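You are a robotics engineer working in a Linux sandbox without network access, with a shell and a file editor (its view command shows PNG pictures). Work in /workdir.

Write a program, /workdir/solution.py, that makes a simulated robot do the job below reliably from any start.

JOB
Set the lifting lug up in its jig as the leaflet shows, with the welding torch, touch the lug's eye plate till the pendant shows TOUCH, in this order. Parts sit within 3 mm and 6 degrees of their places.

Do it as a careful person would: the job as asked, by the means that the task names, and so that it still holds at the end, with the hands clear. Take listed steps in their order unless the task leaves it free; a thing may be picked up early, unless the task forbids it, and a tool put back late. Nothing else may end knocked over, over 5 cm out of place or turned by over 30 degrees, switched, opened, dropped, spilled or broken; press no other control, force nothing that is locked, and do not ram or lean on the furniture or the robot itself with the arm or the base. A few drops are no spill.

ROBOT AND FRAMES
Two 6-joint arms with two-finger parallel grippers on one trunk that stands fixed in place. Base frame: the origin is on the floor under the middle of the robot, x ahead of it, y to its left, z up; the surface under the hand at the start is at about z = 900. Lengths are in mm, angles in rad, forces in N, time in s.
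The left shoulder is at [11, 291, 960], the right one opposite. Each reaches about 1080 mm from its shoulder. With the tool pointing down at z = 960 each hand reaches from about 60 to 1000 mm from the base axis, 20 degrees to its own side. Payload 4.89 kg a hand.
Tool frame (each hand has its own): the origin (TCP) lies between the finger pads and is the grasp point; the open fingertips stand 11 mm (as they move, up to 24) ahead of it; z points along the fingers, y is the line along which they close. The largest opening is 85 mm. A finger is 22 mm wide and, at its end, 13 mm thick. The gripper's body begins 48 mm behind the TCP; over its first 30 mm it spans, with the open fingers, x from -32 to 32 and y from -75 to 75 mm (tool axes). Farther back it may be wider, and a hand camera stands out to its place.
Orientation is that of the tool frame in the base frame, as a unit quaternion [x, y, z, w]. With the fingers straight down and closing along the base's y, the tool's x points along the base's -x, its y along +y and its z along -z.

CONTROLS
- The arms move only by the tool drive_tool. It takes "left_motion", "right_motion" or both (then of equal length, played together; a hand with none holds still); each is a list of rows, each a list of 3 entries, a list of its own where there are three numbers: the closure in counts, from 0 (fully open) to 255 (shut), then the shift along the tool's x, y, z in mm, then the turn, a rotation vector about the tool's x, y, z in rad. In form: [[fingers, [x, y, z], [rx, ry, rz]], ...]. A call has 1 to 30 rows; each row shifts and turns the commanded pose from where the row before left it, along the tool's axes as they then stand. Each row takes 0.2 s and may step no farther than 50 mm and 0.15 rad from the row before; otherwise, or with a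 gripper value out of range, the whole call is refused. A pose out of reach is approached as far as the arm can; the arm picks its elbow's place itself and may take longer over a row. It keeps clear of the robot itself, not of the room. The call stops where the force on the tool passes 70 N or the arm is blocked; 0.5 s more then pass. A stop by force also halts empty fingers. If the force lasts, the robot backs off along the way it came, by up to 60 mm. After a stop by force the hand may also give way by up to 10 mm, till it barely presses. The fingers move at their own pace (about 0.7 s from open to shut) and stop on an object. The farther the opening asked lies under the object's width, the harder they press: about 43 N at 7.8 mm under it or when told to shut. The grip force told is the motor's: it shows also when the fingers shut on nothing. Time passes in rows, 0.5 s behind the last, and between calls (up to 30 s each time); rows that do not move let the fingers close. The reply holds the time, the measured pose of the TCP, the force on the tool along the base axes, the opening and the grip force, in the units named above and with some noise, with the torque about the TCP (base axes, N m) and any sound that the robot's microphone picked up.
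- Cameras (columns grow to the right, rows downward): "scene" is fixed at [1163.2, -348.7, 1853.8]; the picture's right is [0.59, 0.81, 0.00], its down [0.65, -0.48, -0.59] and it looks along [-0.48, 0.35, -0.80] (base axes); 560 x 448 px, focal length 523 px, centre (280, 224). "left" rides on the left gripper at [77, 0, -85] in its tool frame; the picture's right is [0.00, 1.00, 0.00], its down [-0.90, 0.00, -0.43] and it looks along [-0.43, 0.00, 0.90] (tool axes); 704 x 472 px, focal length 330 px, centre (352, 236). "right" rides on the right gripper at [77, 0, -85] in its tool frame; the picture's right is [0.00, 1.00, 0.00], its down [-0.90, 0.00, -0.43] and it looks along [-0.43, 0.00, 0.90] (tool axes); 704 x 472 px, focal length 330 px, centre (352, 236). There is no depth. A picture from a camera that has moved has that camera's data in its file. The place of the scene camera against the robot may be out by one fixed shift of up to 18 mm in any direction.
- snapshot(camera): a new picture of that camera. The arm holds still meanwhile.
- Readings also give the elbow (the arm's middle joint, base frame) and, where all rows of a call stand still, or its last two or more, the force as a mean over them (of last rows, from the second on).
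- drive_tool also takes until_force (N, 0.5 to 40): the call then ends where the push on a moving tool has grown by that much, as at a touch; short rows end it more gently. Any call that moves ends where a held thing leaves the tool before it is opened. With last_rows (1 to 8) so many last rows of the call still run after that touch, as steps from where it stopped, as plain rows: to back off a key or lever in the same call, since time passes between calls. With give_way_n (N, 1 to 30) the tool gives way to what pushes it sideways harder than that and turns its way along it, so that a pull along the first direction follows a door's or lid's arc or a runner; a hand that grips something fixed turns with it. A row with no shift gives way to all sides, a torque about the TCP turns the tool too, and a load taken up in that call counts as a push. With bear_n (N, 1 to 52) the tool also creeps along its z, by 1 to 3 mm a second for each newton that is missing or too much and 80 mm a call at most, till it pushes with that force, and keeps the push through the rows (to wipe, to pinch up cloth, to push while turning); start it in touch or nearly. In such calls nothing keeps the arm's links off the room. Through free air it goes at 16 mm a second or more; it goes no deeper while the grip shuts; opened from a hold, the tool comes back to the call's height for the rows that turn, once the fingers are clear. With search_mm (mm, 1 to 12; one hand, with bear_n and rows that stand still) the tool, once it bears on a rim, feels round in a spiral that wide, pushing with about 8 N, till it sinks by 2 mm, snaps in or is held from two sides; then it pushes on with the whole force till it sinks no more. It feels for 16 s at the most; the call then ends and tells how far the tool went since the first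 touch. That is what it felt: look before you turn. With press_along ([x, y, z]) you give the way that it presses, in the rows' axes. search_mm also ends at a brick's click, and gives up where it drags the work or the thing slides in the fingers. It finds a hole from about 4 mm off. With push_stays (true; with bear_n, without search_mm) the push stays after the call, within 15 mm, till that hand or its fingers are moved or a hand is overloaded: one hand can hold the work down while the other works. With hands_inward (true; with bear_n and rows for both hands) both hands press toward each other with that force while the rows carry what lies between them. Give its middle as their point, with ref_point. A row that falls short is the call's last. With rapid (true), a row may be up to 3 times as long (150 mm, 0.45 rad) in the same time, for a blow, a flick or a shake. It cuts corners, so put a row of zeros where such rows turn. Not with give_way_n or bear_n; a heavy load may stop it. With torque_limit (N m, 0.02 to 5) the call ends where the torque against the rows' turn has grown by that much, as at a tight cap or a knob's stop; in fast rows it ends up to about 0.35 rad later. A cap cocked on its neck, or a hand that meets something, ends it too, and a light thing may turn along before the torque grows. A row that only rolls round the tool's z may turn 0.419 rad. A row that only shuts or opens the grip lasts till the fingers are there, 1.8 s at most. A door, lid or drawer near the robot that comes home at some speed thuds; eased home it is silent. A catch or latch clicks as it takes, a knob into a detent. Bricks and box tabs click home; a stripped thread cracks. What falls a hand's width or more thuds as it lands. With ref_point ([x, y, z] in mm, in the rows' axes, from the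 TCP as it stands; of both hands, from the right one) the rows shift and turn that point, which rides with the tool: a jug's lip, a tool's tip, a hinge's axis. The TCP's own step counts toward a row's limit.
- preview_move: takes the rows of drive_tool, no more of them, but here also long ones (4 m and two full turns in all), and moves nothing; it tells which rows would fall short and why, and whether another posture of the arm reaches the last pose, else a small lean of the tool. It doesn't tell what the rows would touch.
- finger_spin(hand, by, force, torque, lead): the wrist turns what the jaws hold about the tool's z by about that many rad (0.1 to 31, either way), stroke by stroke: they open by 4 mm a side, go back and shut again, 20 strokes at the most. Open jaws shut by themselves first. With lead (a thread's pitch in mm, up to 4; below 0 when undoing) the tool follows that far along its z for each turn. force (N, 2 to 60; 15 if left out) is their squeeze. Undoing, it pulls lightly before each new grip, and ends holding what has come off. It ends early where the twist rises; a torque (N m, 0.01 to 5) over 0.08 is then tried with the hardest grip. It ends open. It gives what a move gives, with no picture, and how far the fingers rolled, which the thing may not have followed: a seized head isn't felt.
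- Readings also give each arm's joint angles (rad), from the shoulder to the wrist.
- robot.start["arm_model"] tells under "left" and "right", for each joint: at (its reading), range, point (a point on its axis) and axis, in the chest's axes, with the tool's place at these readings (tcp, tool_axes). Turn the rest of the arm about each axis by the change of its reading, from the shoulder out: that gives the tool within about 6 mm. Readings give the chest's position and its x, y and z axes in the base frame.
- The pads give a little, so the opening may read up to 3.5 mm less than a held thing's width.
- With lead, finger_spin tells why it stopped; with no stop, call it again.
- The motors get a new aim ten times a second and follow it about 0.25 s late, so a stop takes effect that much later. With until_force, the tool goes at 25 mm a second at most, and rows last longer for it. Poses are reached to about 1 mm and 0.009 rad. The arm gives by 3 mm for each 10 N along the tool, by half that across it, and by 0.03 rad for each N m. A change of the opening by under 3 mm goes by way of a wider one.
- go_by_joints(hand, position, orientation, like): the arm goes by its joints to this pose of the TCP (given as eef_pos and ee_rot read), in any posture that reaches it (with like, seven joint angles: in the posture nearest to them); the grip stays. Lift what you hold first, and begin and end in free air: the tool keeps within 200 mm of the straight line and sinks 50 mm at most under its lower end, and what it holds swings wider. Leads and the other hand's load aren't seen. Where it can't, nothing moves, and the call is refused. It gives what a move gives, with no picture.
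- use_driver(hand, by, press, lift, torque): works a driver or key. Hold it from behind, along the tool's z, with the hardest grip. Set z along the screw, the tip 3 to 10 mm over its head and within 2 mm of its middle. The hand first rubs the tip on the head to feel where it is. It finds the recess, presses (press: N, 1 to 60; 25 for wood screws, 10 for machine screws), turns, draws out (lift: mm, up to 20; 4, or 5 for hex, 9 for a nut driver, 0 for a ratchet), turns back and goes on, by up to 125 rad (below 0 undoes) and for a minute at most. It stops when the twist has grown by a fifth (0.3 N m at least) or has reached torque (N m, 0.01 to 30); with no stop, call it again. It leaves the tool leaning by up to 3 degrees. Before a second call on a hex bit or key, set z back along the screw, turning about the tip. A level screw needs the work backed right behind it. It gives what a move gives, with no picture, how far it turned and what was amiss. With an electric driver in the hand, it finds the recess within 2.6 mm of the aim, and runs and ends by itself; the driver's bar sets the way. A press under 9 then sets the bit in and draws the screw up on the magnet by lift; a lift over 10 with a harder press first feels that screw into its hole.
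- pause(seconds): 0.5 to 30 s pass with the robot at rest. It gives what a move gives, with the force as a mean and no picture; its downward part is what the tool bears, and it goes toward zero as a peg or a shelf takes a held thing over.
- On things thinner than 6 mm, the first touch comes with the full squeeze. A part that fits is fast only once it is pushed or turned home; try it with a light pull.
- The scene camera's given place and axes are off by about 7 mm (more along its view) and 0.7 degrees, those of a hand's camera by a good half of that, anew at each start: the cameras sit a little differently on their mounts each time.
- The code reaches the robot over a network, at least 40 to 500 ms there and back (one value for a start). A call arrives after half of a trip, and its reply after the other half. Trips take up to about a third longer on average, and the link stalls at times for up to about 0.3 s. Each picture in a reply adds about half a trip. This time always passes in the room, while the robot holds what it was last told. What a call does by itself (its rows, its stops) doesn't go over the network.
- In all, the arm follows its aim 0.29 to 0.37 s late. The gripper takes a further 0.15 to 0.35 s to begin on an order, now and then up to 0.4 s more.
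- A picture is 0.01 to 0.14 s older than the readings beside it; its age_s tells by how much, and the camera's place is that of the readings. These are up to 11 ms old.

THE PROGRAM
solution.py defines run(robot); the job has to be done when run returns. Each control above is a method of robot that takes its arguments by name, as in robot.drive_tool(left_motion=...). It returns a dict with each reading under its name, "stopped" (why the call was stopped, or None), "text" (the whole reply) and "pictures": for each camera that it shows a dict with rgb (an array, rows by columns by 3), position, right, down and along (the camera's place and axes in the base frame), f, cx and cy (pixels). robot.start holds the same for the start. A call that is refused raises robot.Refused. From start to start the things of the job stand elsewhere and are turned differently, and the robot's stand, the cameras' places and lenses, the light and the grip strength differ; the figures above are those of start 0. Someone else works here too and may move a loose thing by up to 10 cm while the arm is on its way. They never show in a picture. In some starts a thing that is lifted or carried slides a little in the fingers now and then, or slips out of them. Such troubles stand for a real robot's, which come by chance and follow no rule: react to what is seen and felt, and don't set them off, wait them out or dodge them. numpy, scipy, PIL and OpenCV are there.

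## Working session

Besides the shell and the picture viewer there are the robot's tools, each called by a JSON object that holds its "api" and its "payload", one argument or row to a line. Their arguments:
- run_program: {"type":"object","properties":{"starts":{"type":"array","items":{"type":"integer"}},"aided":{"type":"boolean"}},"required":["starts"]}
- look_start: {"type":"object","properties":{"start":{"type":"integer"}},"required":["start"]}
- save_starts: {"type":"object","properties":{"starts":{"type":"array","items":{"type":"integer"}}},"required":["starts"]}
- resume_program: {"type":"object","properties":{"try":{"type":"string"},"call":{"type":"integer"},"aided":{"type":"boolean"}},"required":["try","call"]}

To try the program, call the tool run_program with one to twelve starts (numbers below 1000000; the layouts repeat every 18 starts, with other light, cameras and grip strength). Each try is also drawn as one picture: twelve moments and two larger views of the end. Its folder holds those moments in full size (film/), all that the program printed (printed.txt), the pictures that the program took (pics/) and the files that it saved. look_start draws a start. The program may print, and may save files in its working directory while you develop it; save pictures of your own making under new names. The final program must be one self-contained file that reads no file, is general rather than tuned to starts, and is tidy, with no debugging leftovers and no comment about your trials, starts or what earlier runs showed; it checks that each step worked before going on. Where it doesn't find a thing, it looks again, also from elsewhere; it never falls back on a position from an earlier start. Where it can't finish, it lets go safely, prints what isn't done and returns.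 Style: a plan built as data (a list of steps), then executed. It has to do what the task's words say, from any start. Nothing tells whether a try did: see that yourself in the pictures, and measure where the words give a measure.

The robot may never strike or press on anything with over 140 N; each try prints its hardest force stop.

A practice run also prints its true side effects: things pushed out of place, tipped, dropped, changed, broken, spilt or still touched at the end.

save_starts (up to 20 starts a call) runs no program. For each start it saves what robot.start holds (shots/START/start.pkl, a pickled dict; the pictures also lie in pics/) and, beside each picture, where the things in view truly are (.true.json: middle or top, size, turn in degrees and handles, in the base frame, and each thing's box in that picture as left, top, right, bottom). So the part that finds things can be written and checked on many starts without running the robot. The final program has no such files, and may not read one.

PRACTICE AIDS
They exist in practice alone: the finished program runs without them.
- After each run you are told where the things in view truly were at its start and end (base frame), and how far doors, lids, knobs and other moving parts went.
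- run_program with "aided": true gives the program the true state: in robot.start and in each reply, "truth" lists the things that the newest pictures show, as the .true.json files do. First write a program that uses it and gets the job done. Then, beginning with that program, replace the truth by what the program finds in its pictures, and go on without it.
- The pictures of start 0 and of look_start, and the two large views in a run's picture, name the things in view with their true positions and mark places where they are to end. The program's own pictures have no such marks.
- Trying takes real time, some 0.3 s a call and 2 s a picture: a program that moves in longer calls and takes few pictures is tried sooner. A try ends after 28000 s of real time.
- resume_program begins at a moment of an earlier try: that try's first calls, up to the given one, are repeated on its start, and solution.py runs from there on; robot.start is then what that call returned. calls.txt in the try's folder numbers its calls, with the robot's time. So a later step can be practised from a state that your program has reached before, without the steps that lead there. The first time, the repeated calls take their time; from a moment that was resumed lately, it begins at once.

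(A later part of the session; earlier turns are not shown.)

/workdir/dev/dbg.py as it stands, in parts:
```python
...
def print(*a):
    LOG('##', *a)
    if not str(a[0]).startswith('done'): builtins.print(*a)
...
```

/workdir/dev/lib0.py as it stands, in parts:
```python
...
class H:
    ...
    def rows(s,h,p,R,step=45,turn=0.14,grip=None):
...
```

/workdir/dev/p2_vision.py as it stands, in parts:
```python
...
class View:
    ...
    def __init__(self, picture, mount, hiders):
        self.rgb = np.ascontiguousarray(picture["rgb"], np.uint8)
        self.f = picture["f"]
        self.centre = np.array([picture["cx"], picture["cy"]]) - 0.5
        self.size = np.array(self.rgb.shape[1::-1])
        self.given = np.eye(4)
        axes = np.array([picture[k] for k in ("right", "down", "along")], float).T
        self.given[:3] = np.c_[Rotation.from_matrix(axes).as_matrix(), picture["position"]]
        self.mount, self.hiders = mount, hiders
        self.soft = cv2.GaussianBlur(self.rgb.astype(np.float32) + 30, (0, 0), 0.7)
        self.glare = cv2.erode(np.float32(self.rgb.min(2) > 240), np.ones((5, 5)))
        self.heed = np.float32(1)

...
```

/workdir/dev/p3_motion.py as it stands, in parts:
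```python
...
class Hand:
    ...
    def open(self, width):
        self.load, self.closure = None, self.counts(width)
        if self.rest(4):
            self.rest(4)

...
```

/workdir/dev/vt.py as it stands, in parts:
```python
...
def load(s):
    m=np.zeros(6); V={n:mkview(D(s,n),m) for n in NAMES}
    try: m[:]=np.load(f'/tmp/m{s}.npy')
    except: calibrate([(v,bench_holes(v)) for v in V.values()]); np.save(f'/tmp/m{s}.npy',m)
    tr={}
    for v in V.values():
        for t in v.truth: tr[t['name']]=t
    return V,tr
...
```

{"api": "run_program", "payload": {
  "starts": [511,512,513,514,515,516,517,518],
  "aided": false
}}

```text
start 511: the program ran to its end; ended at 742 s after 302 calls; force stops 0; side effects: none; picture: runs/043_start511/film.png
truly, at the start (base frame, mm): lug jig middle [467.0, 39.0, 946.0], turned 165.0 degrees; slotted pad middle [410.0, -163.0, 920.0], turned -43.0 degrees; eye plate middle [533.0, -305.0, 949.0], turned -90.0 degrees; gusset middle [533.0, -152.0, 929.0], turned 0.0 degrees; gusset middle [533.0, -212.0, 929.0], turned 0.0 degrees; locating pin middle [461.0, -314.0, 930.0], turned -90.0 degrees; welding torch middle [854.0, 88.0, 917.0], turned 118.0 degrees; arc enable button middle [632.0, -324.0, 961.0], slid to -0.0 (shut 0.0, open 2.0); clear button middle [633.0, -359.0, 963.0], slid to -0.0 (shut 0.0, open 2.0); voltage trim knob middle [672.0, -314.0, 971.0], turned to -0.0 degrees (shut -90.0, open 90.0); parts board middle [485.0, -250.0, 915.0], turned -90.0 degrees; gas test button middle [635.0, -394.0, 961.0], slid to -0.0 (shut 0.0, open 2.0); wire jog button middle [636.0, -429.0, 961.0], slid to -0.0 (shut 0.0, open 2.0); pendant power switch middle [712.0, -314.0,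 964.0], turned to 12.0 degrees (shut -12.0, open 12.0); jog direction switch middle [677.0, -430.0, 964.0], turned to -12.0 degrees (shut -12.0, open 12.0); control pendant middle [681.0, -375.0, 933.0], turned -88.0 degrees
truly, at the end (base frame, mm): lug jig middle [467.0, 39.0, 946.0], turned 165.0 degrees; slotted pad middle [470.0, 49.0, 920.0], turned -15.0 degrees; eye plate middle [470.0, 49.0, 955.0], turned -15.0 degrees; gusset middle [474.0, 64.0, 936.0], turned 75.0 degrees; gusset middle [466.0, 34.0, 936.0], turned -105.0 degrees; locating pin middle [464.0, 26.0, 972.0], turned 165.0 degrees; welding torch middle [849.0, 90.0, 917.0], turned 111.0 degrees; parts board middle [485.0, -249.0, 915.0], turned -90.0 degrees; arc enable button middle [632.0, -324.0, 961.0], slid to -0.0 (shut 0.0, open 2.0); clear button middle [633.0, -359.0, 963.0], slid to -0.0 (shut 0.0, open 2.0); voltage trim knob middle [672.0, -314.0, 971.0], turned to -0.0 degrees (shut -90.0, open 90.0); gas test button middle [635.0, -394.0, 961.0], slid to -0.0 (shut 0.0, open 2.0); wire jog button middle [636.0, -429.0, 961.0], slid to -0.0 (shut 0.0, open 2.0); pendant power switch middle [712.0, -314.0, 964.0], turned to 12.0 degrees (shut -12.0, open 12.0); control pendant middle [681.0, -375.0, 933.0], turned -88.0 degrees; jog direction switch middle [677.0, -430.0, 964.0], turned to -12.0 degrees (shut -12.0, open 12.0)
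truly, parts that move: arc enable button slides from 0 (shut) to 2 (open) mm: -0 at the start, -0 to -0 on the way, -0 at the end; clear button slides from 0 (shut) to 2 (open) mm: -0 at the start, -0 to -0 on the way, -0 at the end; voltage trim knob turns from -90 (shut) to 90 (open) degrees: -0 at the start, -0 to -0 on the way, -0 at the end; gas test button slides from 0 (shut) to 2 (open) mm: -0 at the start, -0 to -0 on the way, -0 at the end; wire jog button slides from 0 (shut) to 2 (open) mm: -0 at the start, -0 to -0 on the way, -0 at the end; pendant power switch turns from -12 (shut) to 12 (open) degrees: 12 at the start, 12 to 12 on the way, 12 at the end; jog direction switch turns from -12 (shut) to 12 (open) degrees: -12 at the start, -12 to -12 on the way, -12 at the end; emergency stop button slides from 0 (shut) to 5 (open) mm: 0 at the start, 0 to 0 on the way, 0 at the end
done

start 512: the program ran to its end; ended at 724 s after 276 calls; force stops 0; side effects: none; picture: runs/043_start512/film.png
truly, at the start (base frame, mm): lug jig middle [535.0, 115.0, 946.0], turned -90.0 degrees; slotted pad middle [513.0, -47.0, 920.0], turned -92.0 degrees; eye plate middle [597.0, -174.0, 949.0], turned -92.0 degrees; gusset middle [601.0, -21.0, 929.0], turned -2.0 degrees; gusset middle [600.0, -81.0, 929.0], turned -2.0 degrees; locating pin middle [525.0, -182.0, 930.0], turned -92.0 degrees; welding torch middle [904.0, 188.0, 917.0], turned 118.0 degrees; arc enable button middle [682.0, -224.0, 961.0], slid to -0.0 (shut 0.0, open 2.0); clear button middle [683.0, -259.0, 963.0], slid to -0.0 (shut 0.0, open 2.0); gas test button middle [685.0, -294.0, 961.0], slid to -0.0 (shut 0.0, open 2.0); voltage trim knob middle [722.0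, -214.0, 971.0], turned to -0.0 degrees (shut -90.0, open 90.0); leaflet middle [535.0, 455.0, 1033.0], turned -90.0 degrees; wire jog button middle [686.0, -329.0, 961.0], slid to -0.0 (shut 0.0, open 2.0); parts board middle [551.0, -118.0, 915.0], turned -92.0 degrees; steel base plate middle [691.0, 253.0, 905.0], turned -90.0 degrees; upright steel tab middle [732.0, 245.0, 929.0], turned -90.0 degrees
truly, at the end (base frame, mm): lug jig middle [535.0, 115.0, 946.0], turned -90.0 degrees; slotted pad middle [525.0, 115.0, 920.0], turned 90.0 degrees; eye plate middle [525.0, 115.0, 955.0], turned 90.0 degrees; gusset middle [510.0, 115.0, 936.0], turned -180.0 degrees; gusset middle [541.0, 115.0, 936.0], turned 0.0 degrees; locating pin middle [550.0, 115.0, 972.0], turned -90.0 degrees; welding torch middle [903.0, 187.0, 917.0], turned 110.0 degrees; parts board middle [551.0, -118.0, 915.0], turned -92.0 degrees; clear button middle [683.0, -259.0, 963.0], slid to -0.0 (shut 0.0, open 2.0); arc enable button middle [682.0, -224.0, 961.0], slid to -0.0 (shut 0.0, open 2.0); gas test button middle [685.0, -294.0, 961.0], slid to -0.0 (shut 0.0, open 2.0); wire jog button middle [686.0, -329.0, 961.0], slid to -0.0 (shut 0.0, open 2.0); voltage trim knob middle [722.0, -214.0, 971.0], turned to -0.0 degrees (shut -90.0, open 90.0); leaflet middle [535.0, 455.0, 1033.0], turned -90.0 degrees; jog direction switch middle [727.0, -331.0, 964.0], turned to -12.0 degrees (shut -12.0, open 12.0)
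truly, parts that move: arc enable button slides from 0 (shut) to 2 (open) mm: -0 at the start, -0 to -0 on the way, -0 at the end; clear button slides from 0 (shut) to 2 (open) mm: -0 at the start, -0 to -0 on the way, -0 at the end; gas test button slides from 0 (shut) to 2 (open) mm: -0 at the start, -0 to -0 on the way, -0 at the end; voltage trim knob turns from -90 (shut) to 90 (open) degrees: -0 at the start, -0 to -0 on the way, -0 at the end; wire jog button slides from 0 (shut) to 2 (open) mm: -0 at the start, -0 to -0 on the way, -0 at the end; jog direction switch turns from -12 (shut) to 12 (open) degrees: -12 at the start, -12 to -12 on the way, -12 at the end; pendant power switch turns from -12 (shut) to 12 (open) degrees: 12 at the start, 12 to 12 on the way, 12 at the end; emergency stop button slides from 0 (shut) to 5 (open) mm: 0 at the start, 0 to 0 on the way, 0 at the end
done

start 513: the program ran to its end; ended at 888 s after 358 calls; force stops 0; side effects: none; picture: runs/043_start513/film.png
truly, at the start (base frame, mm): lug jig middle [525.0, 140.0, 946.0], turned 14.0 degrees; slotted pad middle [473.0, -64.0, 920.0], turned -108.0 degrees; eye plate middle [583.0, -205.0, 949.0], turned -90.0 degrees; gusset middle [583.0, -52.0, 929.0], turned 0.0 degrees; gusset middle [583.0, -112.0, 929.0], turned 0.0 degrees; locating pin middle [511.0, -214.0, 930.0], turned -90.0 degrees; welding torch middle [904.0, 188.0, 917.0], turned 118.0 degrees; leaflet middle [535.0, 455.0, 1033.0], turned -90.0 degrees; steel base plate middle [690.0, 253.0, 905.0], turned -90.0 degrees; upright steel tab middle [732.0, 245.0, 929.0], turned -90.0 degrees; short stop pin middle [679.0, 370.0, 910.0], turned -90.0 degrees; red welding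 magnet middle [780.0, 282.0, 943.0], turned 0.0 degrees; parts board middle [535.0, -150.0, 915.0], turned -90.0 degrees
truly, at the end (base frame, mm): lug jig middle [525.0, 139.0, 946.0], turned 14.0 degrees; slotted pad middle [527.0, 129.0, 920.0], turned 14.0 degrees; eye plate middle [527.0, 130.0, 955.0], turned 14.0 degrees; gusset middle [531.0, 115.0, 936.0], turned -76.0 degrees; locating pin middle [521.0, 153.0, 972.0], turned 13.0 degrees; welding torch middle [902.0, 189.0, 917.0], turned 112.0 degrees; parts board middle [535.0, -150.0, 915.0], turned -90.0 degrees; clear button middle [683.0, -259.0, 963.0], slid to -0.0 (shut 0.0, open 2.0); arc enable button middle [682.0, -224.0, 961.0], slid to -0.0 (shut 0.0, open 2.0); gas test button middle [685.0, -294.0, 961.0], slid to -0.0 (shut 0.0, open 2.0); wire jog button middle [686.0, -329.0, 961.0], slid to -0.0 (shut 0.0, open 2.0); voltage trim knob middle [722.0, -214.0, 971.0], turned to -0.0 degrees (shut -90.0, open 90.0); leaflet middle [535.0, 455.0, 1033.0], turned -90.0 degrees; jog direction switch middle [727.0, -330.0, 964.0], turned to -12.0 degrees (shut -12.0, open 12.0)
truly, parts that move: arc enable button slides from 0 (shut) to 2 (open) mm: -0 at the start, -0 to -0 on the way, -0 at the end; voltage trim knob turns from -90 (shut) to 90 (open) degrees: -0 at the start, -0 to -0 on the way, -0 at the end; clear button slides from 0 (shut) to 2 (open) mm: -0 at the start, -0 to -0 on the way, -0 at the end; gas test button slides from 0 (shut) to 2 (open) mm: -0 at the start, -0 to -0 on the way, -0 at the end; pendant power switch turns from -12 (shut) to 12 (open) degrees: 12 at the start, 12 to 12 on the way, 12 at the end; wire jog button slides from 0 (shut) to 2 (open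) mm: -0 at the start, -0 to -0 on the way, -0 at the end; jog direction switch turns from -12 (shut) to 12 (open) degrees: -12 at the start, -12 to -12 on the way, -12 at the end; emergency stop button slides from 0 (shut) to 5 (open) mm: 0 at the start, 0 to 0 on the way, 0 at the end
trouble (stand a gusset on the other side): the thing slipped out of the fingers
done

start 514: the program ran to its end; ended at 2043 s after 689 calls; force stops 0; side effects: none; picture: runs/043_start514/film.png
truly, at the start (base frame, mm): lug jig middle [408.0, -3.0, 946.0], turned -41.0 degrees; slotted pad middle [390.0, -208.0, 920.0], turned 100.0 degrees; eye plate middle [483.0, -305.0, 949.0], turned -90.0 degrees; gusset middle [483.0, -152.0, 929.0], turned 0.0 degrees; gusset middle [483.0, -212.0, 929.0], turned 0.0 degrees; locating pin middle [411.0, -314.0, 930.0], turned -90.0 degrees; welding torch middle [804.0, 88.0, 917.0], turned 118.0 degrees; arc enable button middle [582.0, -324.0, 961.0], slid to -0.0 (shut 0.0, open 2.0); clear button middle [583.0, -359.0, 963.0], slid to -0.0 (shut 0.0, open 2.0); voltage trim knob middle [622.0, -314.0, 971.0], turned to -0.0 degrees (shut -90.0, open 90.0); gas test button middle [585.0, -394.0, 961.0], slid to -0.0 (shut 0.0, open 2.0); wire jog button middle [586.0, -429.0, 961.0], slid to -0.0 (shut 0.0, open 2.0); pendant power switch middle [662.0, -314.0, 964.0], turned to 12.0 degrees (shut -12.0, open 12.0); parts board middle [435.0, -250.0, 915.0], turned -90.0 degrees; jog direction switch middle [627.0, -430.0, 964.0], turned to -12.0 degrees (shut -12.0, open 12.0); emergency stop button middle [662.0, -429.0, 979.0], slid to 0.0 (shut 0.0, open 5.0)
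truly, at the end (base frame, mm): lug jig middle [407.0, -3.0, 946.0], turned -41.0 degrees; slotted pad middle [401.0, -11.0, 920.0], turned -41.0 degrees; eye plate middle [401.0, -11.0, 955.0], turned 139.0 degrees; gusset middle [391.0, -22.0, 936.0], turned -131.0 degrees; locating pin middle [417.0, 8.0, 972.0], turned -41.0 degrees; welding torch middle [802.0, 90.0, 917.0], turned 112.0 degrees; parts board middle [435.0, -249.0, 915.0], turned -90.0 degrees; arc enable button middle [582.0, -324.0, 961.0], slid to -0.0 (shut 0.0, open 2.0); clear button middle [583.0, -359.0, 963.0], slid to -0.0 (shut 0.0, open 2.0); voltage trim knob middle [622.0, -314.0, 971.0], turned to -0.0 degrees (shut -90.0, open 90.0); gas test button middle [585.0, -394.0, 961.0], slid to -0.0 (shut 0.0, open 2.0); wire jog button middle [586.0, -429.0, 961.0], slid to -0.0 (shut 0.0, open 2.0); pendant power switch middle [662.0, -314.0, 964.0], turned to 12.0 degrees (shut -12.0, open 12.0); control pendant middle [631.0, -375.0, 933.0], turned -88.0 degrees; jog direction switch middle [627.0, -430.0, 964.0], turned to -12.0 degrees (shut -12.0, open 12.0); emergency stop button middle [662.0, -429.0, 979.0], slid to 0.0 (shut 0.0, open 5.0)
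truly, parts that move: arc enable button slides from 0 (shut) to 2 (open) mm: -0 at the start, -0 to -0 on the way, -0 at the end; clear button slides from 0 (shut) to 2 (open) mm: -0 at the start, -0 to -0 on the way, -0 at the end; voltage trim knob turns from -90 (shut) to 90 (open) degrees: -0 at the start, -0 to -0 on the way, -0 at the end; gas test button slides from 0 (shut) to 2 (open) mm: -0 at the start, -0 to -0 on the way, -0 at the end; wire jog button slides from 0 (shut) to 2 (open) mm: -0 at the start, -0 to -0 on the way, -0 at the end; pendant power switch turns from -12 (shut) to 12 (open) degrees: 12 at the start, 12 to 12 on the way, 12 at the end; jog direction switch turns from -12 (shut) to 12 (open) degrees: -12 at the start, -12 to -12 on the way, -12 at the end; emergency stop button slides from 0 (shut) to 5 (open) mm: 0 at the start, 0 to 0 on the way, 0 at the end
trouble (stand a gusset between the eye plate and the post): the thing slipped out of the fingers
trouble (stand a gusset between the eye plate and the post): the thing slipped out of the fingers
trouble (stand a gusset between the eye plate and the post): the thing slipped out of the fingers
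trouble (stand a gusset between the eye plate and the post): the thing slipped out of the fingers
trouble (stand a gusset between the eye plate and the post): the right hand did not catch hold
trouble (stand a gusset between the eye plate and the post): the inner gusset is no longer where it was
trouble (stand a gusset between the eye plate and the post): the right hand did not catch hold
done

start 515: the program ran to its end; ended at 699 s after 285 calls; force stops 0; side effects: none; picture: runs/043_start515/film.png
truly, at the start (base frame, mm): lug jig middle [485.0, 115.0, 946.0], turned -90.0 degrees; slotted pad middle [404.0, -60.0, 918.0], turned -89.0 degrees; eye plate middle [533.0, -205.0, 949.0], turned -90.0 degrees; gusset middle [533.0, -52.0, 929.0], turned 0.0 degrees; gusset middle [533.0, -112.0, 929.0], turned 0.0 degrees; locating pin middle [461.0, -215.0, 930.0], turned -90.0 degrees; welding torch middle [854.0, 188.0, 917.0], turned 118.0 degrees; leaflet middle [485.0, 455.0, 1033.0], turned -90.0 degrees; short stop pin middle [629.0, 370.0, 910.0], turned -90.0 degrees; red welding magnet middle [730.0, 282.0, 943.0], turned 0.0 degrees; upright steel tab middle [682.0, 245.0, 929.0], turned -90.0 degrees; steel base plate middle [641.0, 253.0, 905.0], turned -90.0 degrees; welding pliers middle [840.0, 530.0, 1007.0], turned -13.0 degrees; pliers handle middle [870.0, 522.0, 1025.0], turned to 0.1 degrees (shut 0.0, open 24.0); parts board middle [485.0, -150.0, 915.0], turned -90.0 degrees; torch trigger middle [864.0, 191.0, 917.0], turned to -0.0 degrees (shut 0.0, open 9.0)
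truly, at the end (base frame, mm): lug jig middle [485.0, 116.0, 946.0], turned -90.0 degrees; slotted pad middle [475.0, 116.0, 920.0], turned 90.0 degrees; eye plate middle [475.0, 116.0, 955.0], turned -90.0 degrees; gusset middle [460.0, 116.0, 936.0], turned 180.0 degrees; gusset middle [490.0, 116.0, 936.0], turned 0.0 degrees; locating pin middle [500.0, 116.0, 972.0], turned -90.0 degrees; welding torch middle [852.0, 187.0, 917.0], turned 111.0 degrees; parts board middle [485.0, -150.0, 915.0], turned -90.0 degrees; clear button middle [633.0, -259.0, 963.0], slid to -0.0 (shut 0.0, open 2.0); arc enable button middle [632.0, -224.0, 961.0], slid to -0.0 (shut 0.0, open 2.0); gas test button middle [635.0, -294.0, 961.0], slid to -0.0 (shut 0.0, open 2.0); wire jog button middle [636.0, -329.0, 961.0], slid to -0.0 (shut 0.0, open 2.0); voltage trim knob middle [672.0, -214.0, 971.0], turned to -0.0 degrees (shut -90.0, open 90.0); jog direction switch middle [677.0, -331.0, 964.0], turned to -12.0 degrees (shut -12.0, open 12.0); leaflet middle [485.0, 455.0, 1033.0], turned -90.0 degrees; control pendant middle [681.0, -275.0, 933.0], turned -88.0 degrees
truly, parts that move: pliers handle turns from 0 (shut) to 24 (open) degrees: 0.1 at the start, 0.1 to 0.1 on the way, 0.1 at the end; torch trigger turns from 0 (shut) to 9 (open) degrees: -0 at the start, -0 to -0 on the way, -0 at the end; arc enable button slides from 0 (shut) to 2 (open) mm: -0 at the start, -0 to -0 on the way, -0 at the end; clear button slides from 0 (shut) to 2 (open) mm: -0 at the start, -0 to -0 on the way, -0 at the end; voltage trim knob turns from -90 (shut) to 90 (open) degrees: -0 at the start, -0 to -0 on the way, -0 at the end; pendant power switch turns from -12 (shut)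 to 12 (open) degrees: 12 at the start, 12 to 12 on the way, 12 at the end; emergency stop button slides from 0 (shut) to 5 (open) mm: 0 at the start, 0 to 0 on the way, 0 at the end; jog direction switch turns from -12 (shut) to 12 (open) degrees: -12 at the start, -12 to -12 on the way, -12 at the end
done

start 516: the program ran to its end; ended at 707 s after 282 calls; force stops 0; side effects: none; picture: runs/043_start516/film.png
truly, at the start (base frame, mm): lug jig middle [528.0, 105.0, 946.0], turned 71.0 degrees; slotted pad middle [498.0, -111.0, 920.0], turned -105.0 degrees; eye plate middle [583.0, -205.0, 949.0], turned -90.0 degrees; gusset middle [583.0, -52.0, 929.0], turned 0.0 degrees; gusset middle [583.0, -112.0, 929.0], turned 0.0 degrees; locating pin middle [511.0, -215.0, 930.0], turned -90.0 degrees; welding torch middle [904.0, 188.0, 917.0], turned 118.0 degrees; arc enable button middle [682.0, -224.0, 961.0], slid to -0.0 (shut 0.0, open 2.0); clear button middle [683.0, -259.0, 963.0], slid to -0.0 (shut 0.0, open 2.0); gas test button middle [685.0, -294.0, 961.0], slid to -0.0 (shut 0.0, open 2.0); leaflet middle [534.0, 455.0, 1033.0], turned -90.0 degrees; parts board middle [535.0, -150.0, 915.0], turned -90.0 degrees; voltage trim knob middle [722.0, -214.0, 971.0], turned to -0.0 degrees (shut -90.0, open 90.0); wire jog button middle [686.0, -329.0, 961.0], slid to -0.0 (shut 0.0, open 2.0); jog direction switch middle [727.0, -331.0, 964.0], turned to -12.0 degrees (shut -12.0, open 12.0); pendant power switch middle [762.0, -214.0, 964.0], turned to 12.0 degrees (shut -12.0, open 12.0)
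truly, at the end (base frame, mm): lug jig middle [528.0, 105.0, 946.0], turned 71.0 degrees; slotted pad middle [537.0, 102.0, 920.0], turned -109.0 degrees; eye plate middle [537.0, 102.0, 955.0], turned -109.0 degrees; gusset middle [551.0, 97.0, 936.0], turned -19.0 degrees; gusset middle [522.0, 107.0, 936.0], turned 161.0 degrees; locating pin middle [513.0, 110.0, 972.0], turned 70.0 degrees; welding torch middle [902.0, 188.0, 917.0], turned 110.0 degrees; parts board middle [535.0, -150.0, 915.0], turned -90.0 degrees; clear button middle [683.0, -259.0, 963.0], slid to -0.0 (shut 0.0, open 2.0); arc enable button middle [682.0, -224.0, 961.0], slid to -0.0 (shut 0.0, open 2.0); gas test button middle [685.0, -294.0, 961.0], slid to -0.0 (shut 0.0, open 2.0); wire jog button middle [686.0, -329.0, 961.0], slid to -0.0 (shut 0.0, open 2.0); voltage trim knob middle [722.0, -214.0, 971.0], turned to -0.0 degrees (shut -90.0, open 90.0); leaflet middle [529.0, 457.0, 1033.0], turned -89.0 degrees; jog direction switch middle [727.0, -331.0, 964.0], turned to -12.0 degrees (shut -12.0, open 12.0)
truly, parts that move: arc enable button slides from 0 (shut) to 2 (open) mm: -0 at the start, -0 to -0 on the way, -0 at the end; clear button slides from 0 (shut) to 2 (open) mm: -0 at the start, -0 to -0 on the way, -0 at the end; gas test button slides from 0 (shut) to 2 (open) mm: -0 at the start, -0 to -0 on the way, -0 at the end; voltage trim knob turns from -90 (shut) to 90 (open) degrees: -0 at the start, -0 to -0 on the way, -0 at the end; wire jog button slides from 0 (shut) to 2 (open) mm: -0 at the start, -0 to -0 on the way, -0 at the end; jog direction switch turns from -12 (shut) to 12 (open) degrees: -12 at the start, -12 to -12 on the way, -12 at the end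; pendant power switch turns from -12 (shut) to 12 (open) degrees: 12 at the start, 12 to 12 on the way, 12 at the end; emergency stop button slides from 0 (shut) to 5 (open) mm: 0 at the start, 0 to 0 on the way, 0 at the end
done

start 517: the program ran to its end; ended at 790 s after 302 calls; force stops 0; side effects: none; picture: runs/043_start517/film.png
truly, at the start (base frame, mm): lug jig middle [386.0, 113.0, 946.0], turned -179.0 degrees; slotted pad middle [540.0, 99.0, 904.0], turned 158.0 degrees; eye plate middle [483.0, -155.0, 949.0], turned -90.0 degrees; gusset middle [483.0, -2.0, 929.0], turned 0.0 degrees; gusset middle [483.0, -62.0, 929.0], turned 0.0 degrees; locating pin middle [411.0, -164.0, 930.0], turned -90.0 degrees; welding torch middle [804.0, 238.0, 917.0], turned 118.0 degrees; arc enable button middle [582.0, -174.0, 961.0], slid to -0.0 (shut 0.0, open 2.0); clear button middle [583.0, -209.0, 963.0], slid to -0.0 (shut 0.0, open 2.0); voltage trim knob middle [622.0, -164.0, 971.0], turned to -0.0 degrees (shut -90.0, open 90.0); gas test button middle [585.0, -244.0, 961.0], slid to -0.0 (shut 0.0, open 2.0); upright steel tab middle [632.0, 295.0, 929.0], turned -90.0 degrees; parts board middle [435.0, -100.0, 915.0], turned -90.0 degrees; steel base plate middle [590.0, 303.0, 905.0], turned -90.0 degrees; wire jog button middle [586.0, -279.0, 961.0], slid to -0.0 (shut 0.0, open 2.0); red welding magnet middle [680.0, 332.0, 943.0], turned 0.0 degrees
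truly, at the end (base frame, mm): lug jig middle [386.0, 112.0, 946.0], turned -179.0 degrees; slotted pad middle [386.0, 122.0, 920.0], turned -179.0 degrees; eye plate middle [386.0, 122.0, 955.0], turned -179.0 degrees; gusset middle [385.0, 137.0, 936.0], turned 91.0 degrees; locating pin middle [387.0, 97.0, 972.0], turned -179.0 degrees; welding torch middle [802.0, 238.0, 917.0], turned 110.0 degrees; gas test button middle [585.0, -244.0, 961.0], slid to -0.0 (shut 0.0, open 2.0); clear button middle [583.0, -209.0, 963.0], slid to -0.0 (shut 0.0, open 2.0); wire jog button middle [586.0, -279.0, 961.0], slid to -0.0 (shut 0.0, open 2.0); arc enable button middle [582.0, -174.0, 961.0], slid to -0.0 (shut 0.0, open 2.0); jog direction switch middle [627.0, -280.0, 964.0], turned to -12.0 degrees (shut -12.0, open 12.0); voltage trim knob middle [622.0, -164.0, 971.0], turned to -0.0 degrees (shut -90.0, open 90.0); parts board middle [435.0, -100.0, 915.0], turned -90.0 degrees; emergency stop button middle [662.0, -279.0, 979.0], slid to 0.0 (shut 0.0, open 5.0); leaflet middle [435.0, 505.0, 1033.0], turned -90.0 degrees; control pendant middle [631.0, -225.0, 933.0], turned -88.0 degrees
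truly, parts that move: arc enable button slides from 0 (shut) to 2 (open) mm: -0 at the start, -0 to -0 on the way, -0 at the end; clear button slides from 0 (shut) to 2 (open) mm: -0 at the start, -0 to -0 on the way, -0 at the end; voltage trim knob turns from -90 (shut) to 90 (open) degrees: -0 at the start, -0 to -0 on the way, -0 at the end; gas test button slides from 0 (shut) to 2 (open) mm: -0 at the start, -0 to -0 on the way, -0 at the end; wire jog button slides from 0 (shut) to 2 (open) mm: -0 at the start, -0 to -0 on the way, -0 at the end; pendant power switch turns from -12 (shut) to 12 (open) degrees: 12 at the start, 12 to 12 on the way, 12 at the end; jog direction switch turns from -12 (shut) to 12 (open) degrees: -12 at the start, -12 to -12 on the way, -12 at the end; emergency stop button slides from 0 (shut) to 5 (open) mm: 0 at the start, 0 to 0 on the way, 0 at the end
done

start 518: the program ran to its end; ended at 797 s after 289 calls; force stops 0; side effects: none; picture: runs/043_start518/film.png
truly, at the start (base frame, mm): lug jig middle [552.0, 113.0, 946.0], turned 132.0 degrees; slotted pad middle [550.0, -124.0, 918.0], turned 41.0 degrees; eye plate middle [633.0, -205.0, 949.0], turned -90.0 degrees; gusset middle [633.0, -52.0, 929.0], turned 0.0 degrees; gusset middle [633.0, -112.0, 929.0], turned 0.0 degrees; locating pin middle [561.0, -215.0, 930.0], turned -90.0 degrees; welding torch middle [954.0, 188.0, 917.0], turned 118.0 degrees; parts board middle [585.0, -150.0, 915.0], turned -90.0 degrees; arc enable button middle [732.0, -224.0, 961.0], slid to -0.0 (shut 0.0, open 2.0); clear button middle [733.0, -259.0, 963.0], slid to -0.0 (shut 0.0, open 2.0); voltage trim knob middle [772.0, -214.0, 971.0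], turned to -0.0 degrees (shut -90.0, open 90.0); gas test button middle [735.0, -294.0, 961.0], slid to -0.0 (shut 0.0, open 2.0); leaflet middle [585.0, 455.0, 1033.0], turned -90.0 degrees; wire jog button middle [736.0, -329.0, 961.0], slid to -0.0 (shut 0.0, open 2.0); pendant power switch middle [812.0, -214.0, 964.0], turned to 12.0 degrees (shut -12.0, open 12.0); control pendant middle [781.0, -275.0, 933.0], turned -88.0 degrees
truly, at the end (base frame, mm): lug jig middle [552.0, 113.0, 946.0], turned 132.0 degrees; slotted pad middle [559.0, 120.0, 920.0], turned 132.0 degrees; eye plate middle [559.0, 120.0, 955.0], turned -48.0 degrees; gusset middle [570.0, 130.0, 936.0], turned 42.0 degrees; gusset middle [548.0, 110.0, 936.0], turned -138.0 degrees; locating pin middle [541.0, 103.0, 972.0], turned 132.0 degrees; welding torch middle [950.0, 190.0, 917.0], turned 110.0 degrees; parts board middle [585.0, -149.0, 915.0], turned -90.0 degrees; clear button middle [733.0, -259.0, 963.0], slid to -0.0 (shut 0.0, open 2.0); arc enable button middle [732.0, -224.0, 961.0], slid to -0.0 (shut 0.0, open 2.0); gas test button middle [735.0, -294.0, 961.0], slid to -0.0 (shut 0.0, open 2.0); wire jog button middle [736.0, -329.0, 961.0], slid to -0.0 (shut 0.0, open 2.0)
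truly, parts that move: arc enable button slides from 0 (shut) to 2 (open) mm: -0 at the start, -0 to -0 on the way, -0 at the end; clear button slides from 0 (shut) to 2 (open) mm: -0 at the start, -0 to -0 on the way, -0 at the end; voltage trim knob turns from -90 (shut) to 90 (open) degrees: -0 at the start, -0 to -0 on the way, -0 at the end; gas test button slides from 0 (shut) to 2 (open) mm: -0 at the start, -0 to -0 on the way, -0 at the end; wire jog button slides from 0 (shut) to 2 (open) mm: -0 at the start, -0 to -0 on the way, -0 at the end; pendant power switch turns from -12 (shut) to 12 (open) degrees: 12 at the start, 12 to 12 on the way, 12 at the end; jog direction switch turns from -12 (shut) to 12 (open) degrees: -12 at the start, -12 to -12 on the way, -12 at the end; emergency stop button slides from 0 (shut) to 5 (open) mm: 0 at the start, 0 to 0 on the way, 0 at the end
done
```

```bash
cd /workdir; ls runs/043_start514 runs/043_start514/film; ls runs/043_start514/pics | tail -20; for s in 511 512 513 514 515 516 517 518; do ls runs/043_start$s/pics/*.png | wc -l; done; cat runs/043_start516/printed.txt; tail -5 runs/043_start516/calls.txt
```

```text
runs/043_start514:
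calls.txt
film
film.png
pics
printed.txt
solution.py

runs/043_start514/film:
00_0s.png
01_78s.png
02_123s.png
03_215s.png
04_310s.png
05_456s.png
06_655s.png
07_908s.png
08_1222s.png
09_1517s.png
10_1775s.png
11_2043s.png
707_right.json
707_right.png
709_right.json
709_right.png
713_right.json
713_right.png
720_right.json
720_right.png
723_right.json
723_right.png
724_left.json
724_left.png
740_right.json
740_right.png
742_right.json
742_right.png
744_right.json
744_right.png
746_right.json
746_right.png
74
71
86
192
65
72
73
67
done
278 694.7 s drive_tool
279 694.8 s snapshot
280 701.1 s drive_tool
281 701.1 s snapshot
282 706.9 s drive_tool
```

View /workdir/runs/043_start514/film.png

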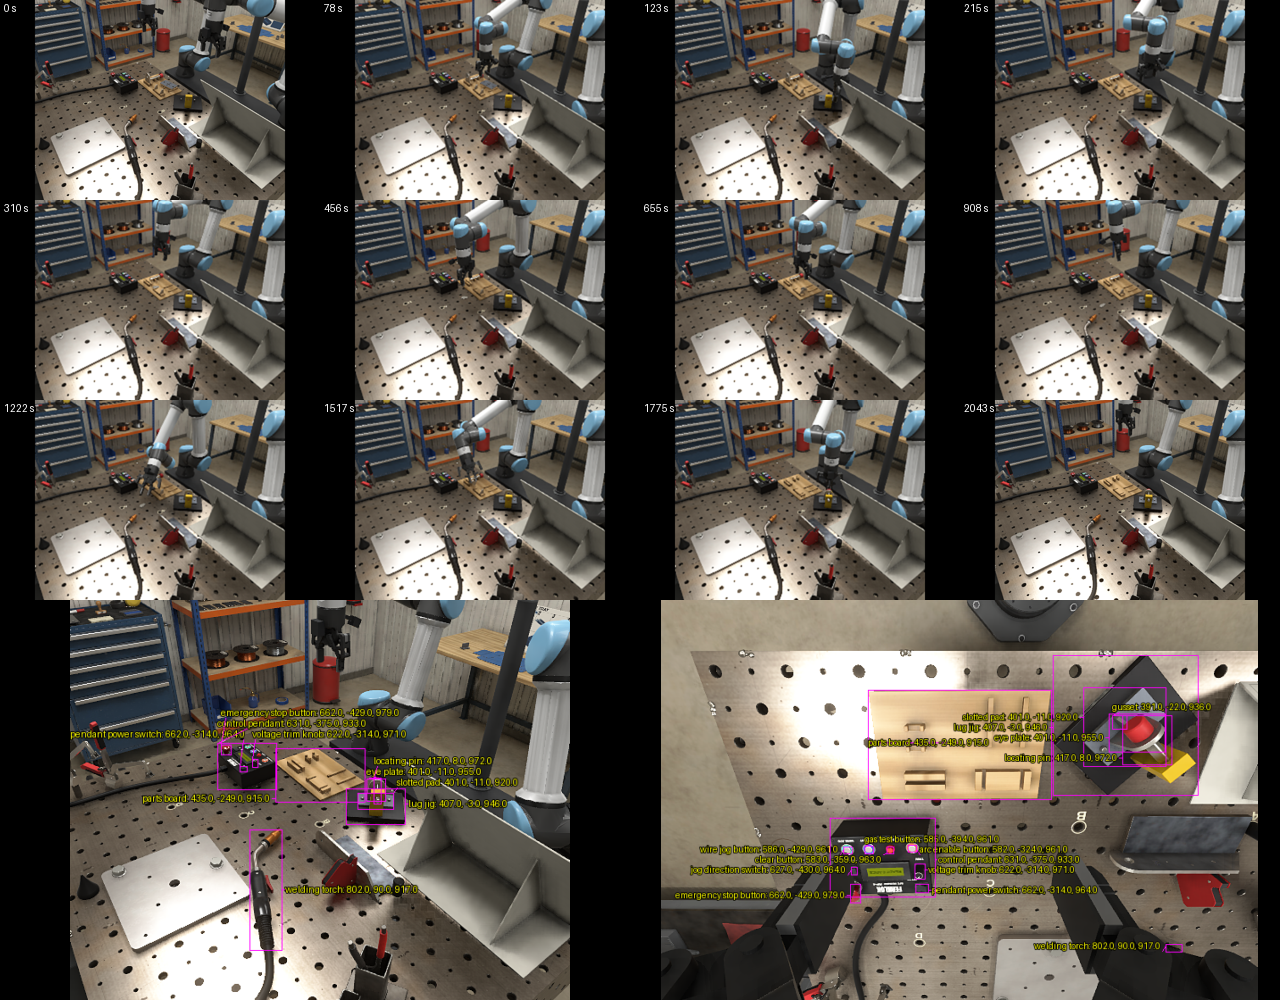

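```bash
cd /workdir; cat runs/043_start514/pics/744_right.json; cat > dev/verify.py <<'E'
import sys,glob,json,numpy as np,cv2
# verify.py run out start:lugx,lugy,pendx,pendy ...
run,out=sys.argv[1:3]; rows=[]
def cam(p):
    j=json.load(open(p[:-4]+'.json')); g=lambda *ks:next(np.array(j[k],float) for k in ks if k in j)
    return j,g('position'),np.array([g('right'),g('down'),g('along')])
def proj(p,P):
    j,e,R=cam(p); q=R@(np.array(P,float)-e); f=j.get('f') or j.get('focal')
    return q[:2]/max(q[2],1)*f+[j['cx'],j['cy']], np.linalg.norm(q), f
def crop(p,P,mm,n=240):
    u,d,f=proj(p,P); r=mm*f/d; s=n/(2*r)
    im=cv2.warpAffine(cv2.imread(p),np.array([[s,0,-s*(u[0]-r)],[0,s,-s*(u[1]-r)]]),(n,n),flags=cv2.INTER_CUBIC)
    cv2.putText(im,p.split('start')[1].split('/')[0]+' #'+p.split('/')[-1][:3],(3,14),0,0.5,(0,255,255),1); return im
for a in sys.argv[3:]:
    s,v=a.split(':'); lx,ly,px,py=map(float,v.split(','))
    pics=sorted(glob.glob(f'runs/{run}_start{s}/pics/*_right.png'))
    near=lambda P,D:[p for p in pics if proj(p,P)[1]<D and np.abs(proj(p,P)[0]-[352,200]).max()<110]
    L,P=(lx,ly,940),(px,py,967)
    pend=near(P,240)[-1]
    rows.append(np.hstack([crop(p,L,55) for p in near(L,330)[-2:]]+[crop(pend,P,55)]))
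while len(rows)%2: rows.append(rows[0]*0)
h=len(rows)//2
cv2.imwrite(out,np.hstack([np.vstack(rows[:h]),np.vstack(rows[h:])]))
E
python3 dev/verify.py 043 dev/ver043.png 511:470,49,681,-375 512:525,115,731,-275 513:527,129,731,-275 514:401,-11,631,-375 515:475,116,681,-275 516:537,102,731,-275 517:386,122,631,-225 518:559,120,781,-275
```

```text
{"position": [474.2, -3.9, 1149.8], "right": [-0.0026, -1.0, -0.0017], "down": [-0.8602, 0.0015, 0.5099], "along": [-0.5099, 0.0028, -0.8602], "f": 329.6, "cx": 352.0, "cy": 236.0, "age_s": 0.042}
```

View /workdir/dev/ver043.png

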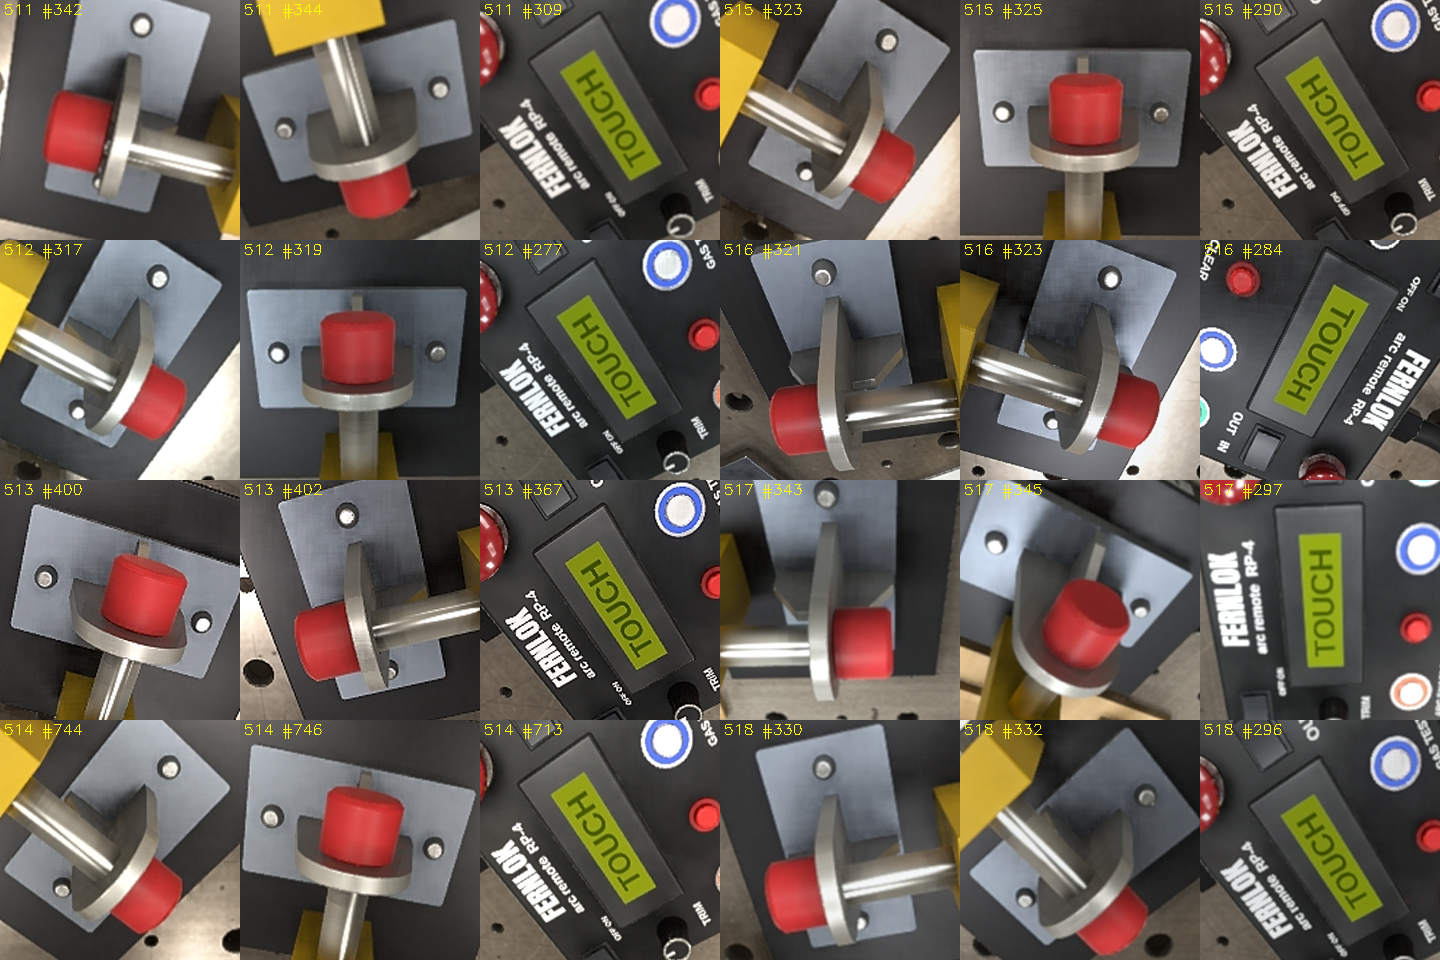

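```bash
cd /workdir; python3 - <<'E'
import sys,glob,cv2,numpy as np
sys.argv=['x','043','/tmp/x.png']
src=open('dev/verify.py').read().split("for a in sys.argv[3:]")[0]; exec(src)
rows=[]
for s,L in ((513,(527,129,938)),(514,(401,-11,938))):
    pics=sorted(glob.glob(f'runs/043_start{s}/pics/*_right.png'))
    near=[p for p in pics if proj(p,L)[1]<300 and np.abs(proj(p,L)[0]-[352,200]).max()<110]
    print([p.split('/')[-1][:3] for p in near])
    rows.append(np.hstack([crop(p,L,40,200) for p in near[-14:][:7]]));rows.append(np.hstack([crop(p,L,40,200) for p in near[-7:]]))
cv2.imwrite('dev/ver043b.png',np.vstack(rows))
fs=sorted(glob.glob('runs/043_start516/film/*.png')); print(fs, cv2.imread(fs[0]).shape)
E
```

```text
['015', '018', '043', '063', '066', '084', '102', '104', '125', '144', '146', '168', '170', '183', '186', '237', '239', '253', '269', '271', '306', '308', '353', '363', '400', '402']
['015', '018', '044', '069', '071', '091', '104', '106', '132', '135', '147', '149', '184', '187', '199', '202', '246', '248', '267', '269', '283', '285', '344', '347', '370', '372', '389', '391', '400', '403', '413', '415', '418', '421', '425', '427', '429', '431', '464', '466', '476', '478', '554', '556', '571', '584', '586', '603', '618', '620', '656', '658', '694', '700', '709', '744', '746']
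['runs/043_start516/film/00_0s.png', 'runs/043_start516/film/01_54s.png', 'runs/043_start516/film/02_88s.png', 'runs/043_start516/film/03_116s.png', 'runs/043_start516/film/04_153s.png', 'runs/043_start516/film/05_194s.png', 'runs/043_start516/film/06_227s.png', 'runs/043_start516/film/07_290s.png', 'runs/043_start516/film/08_364s.png', 'runs/043_start516/film/09_456s.png', 'runs/043_start516/film/10_572s.png', 'runs/043_start516/film/11_707s.png'] (400, 640, 3)
```

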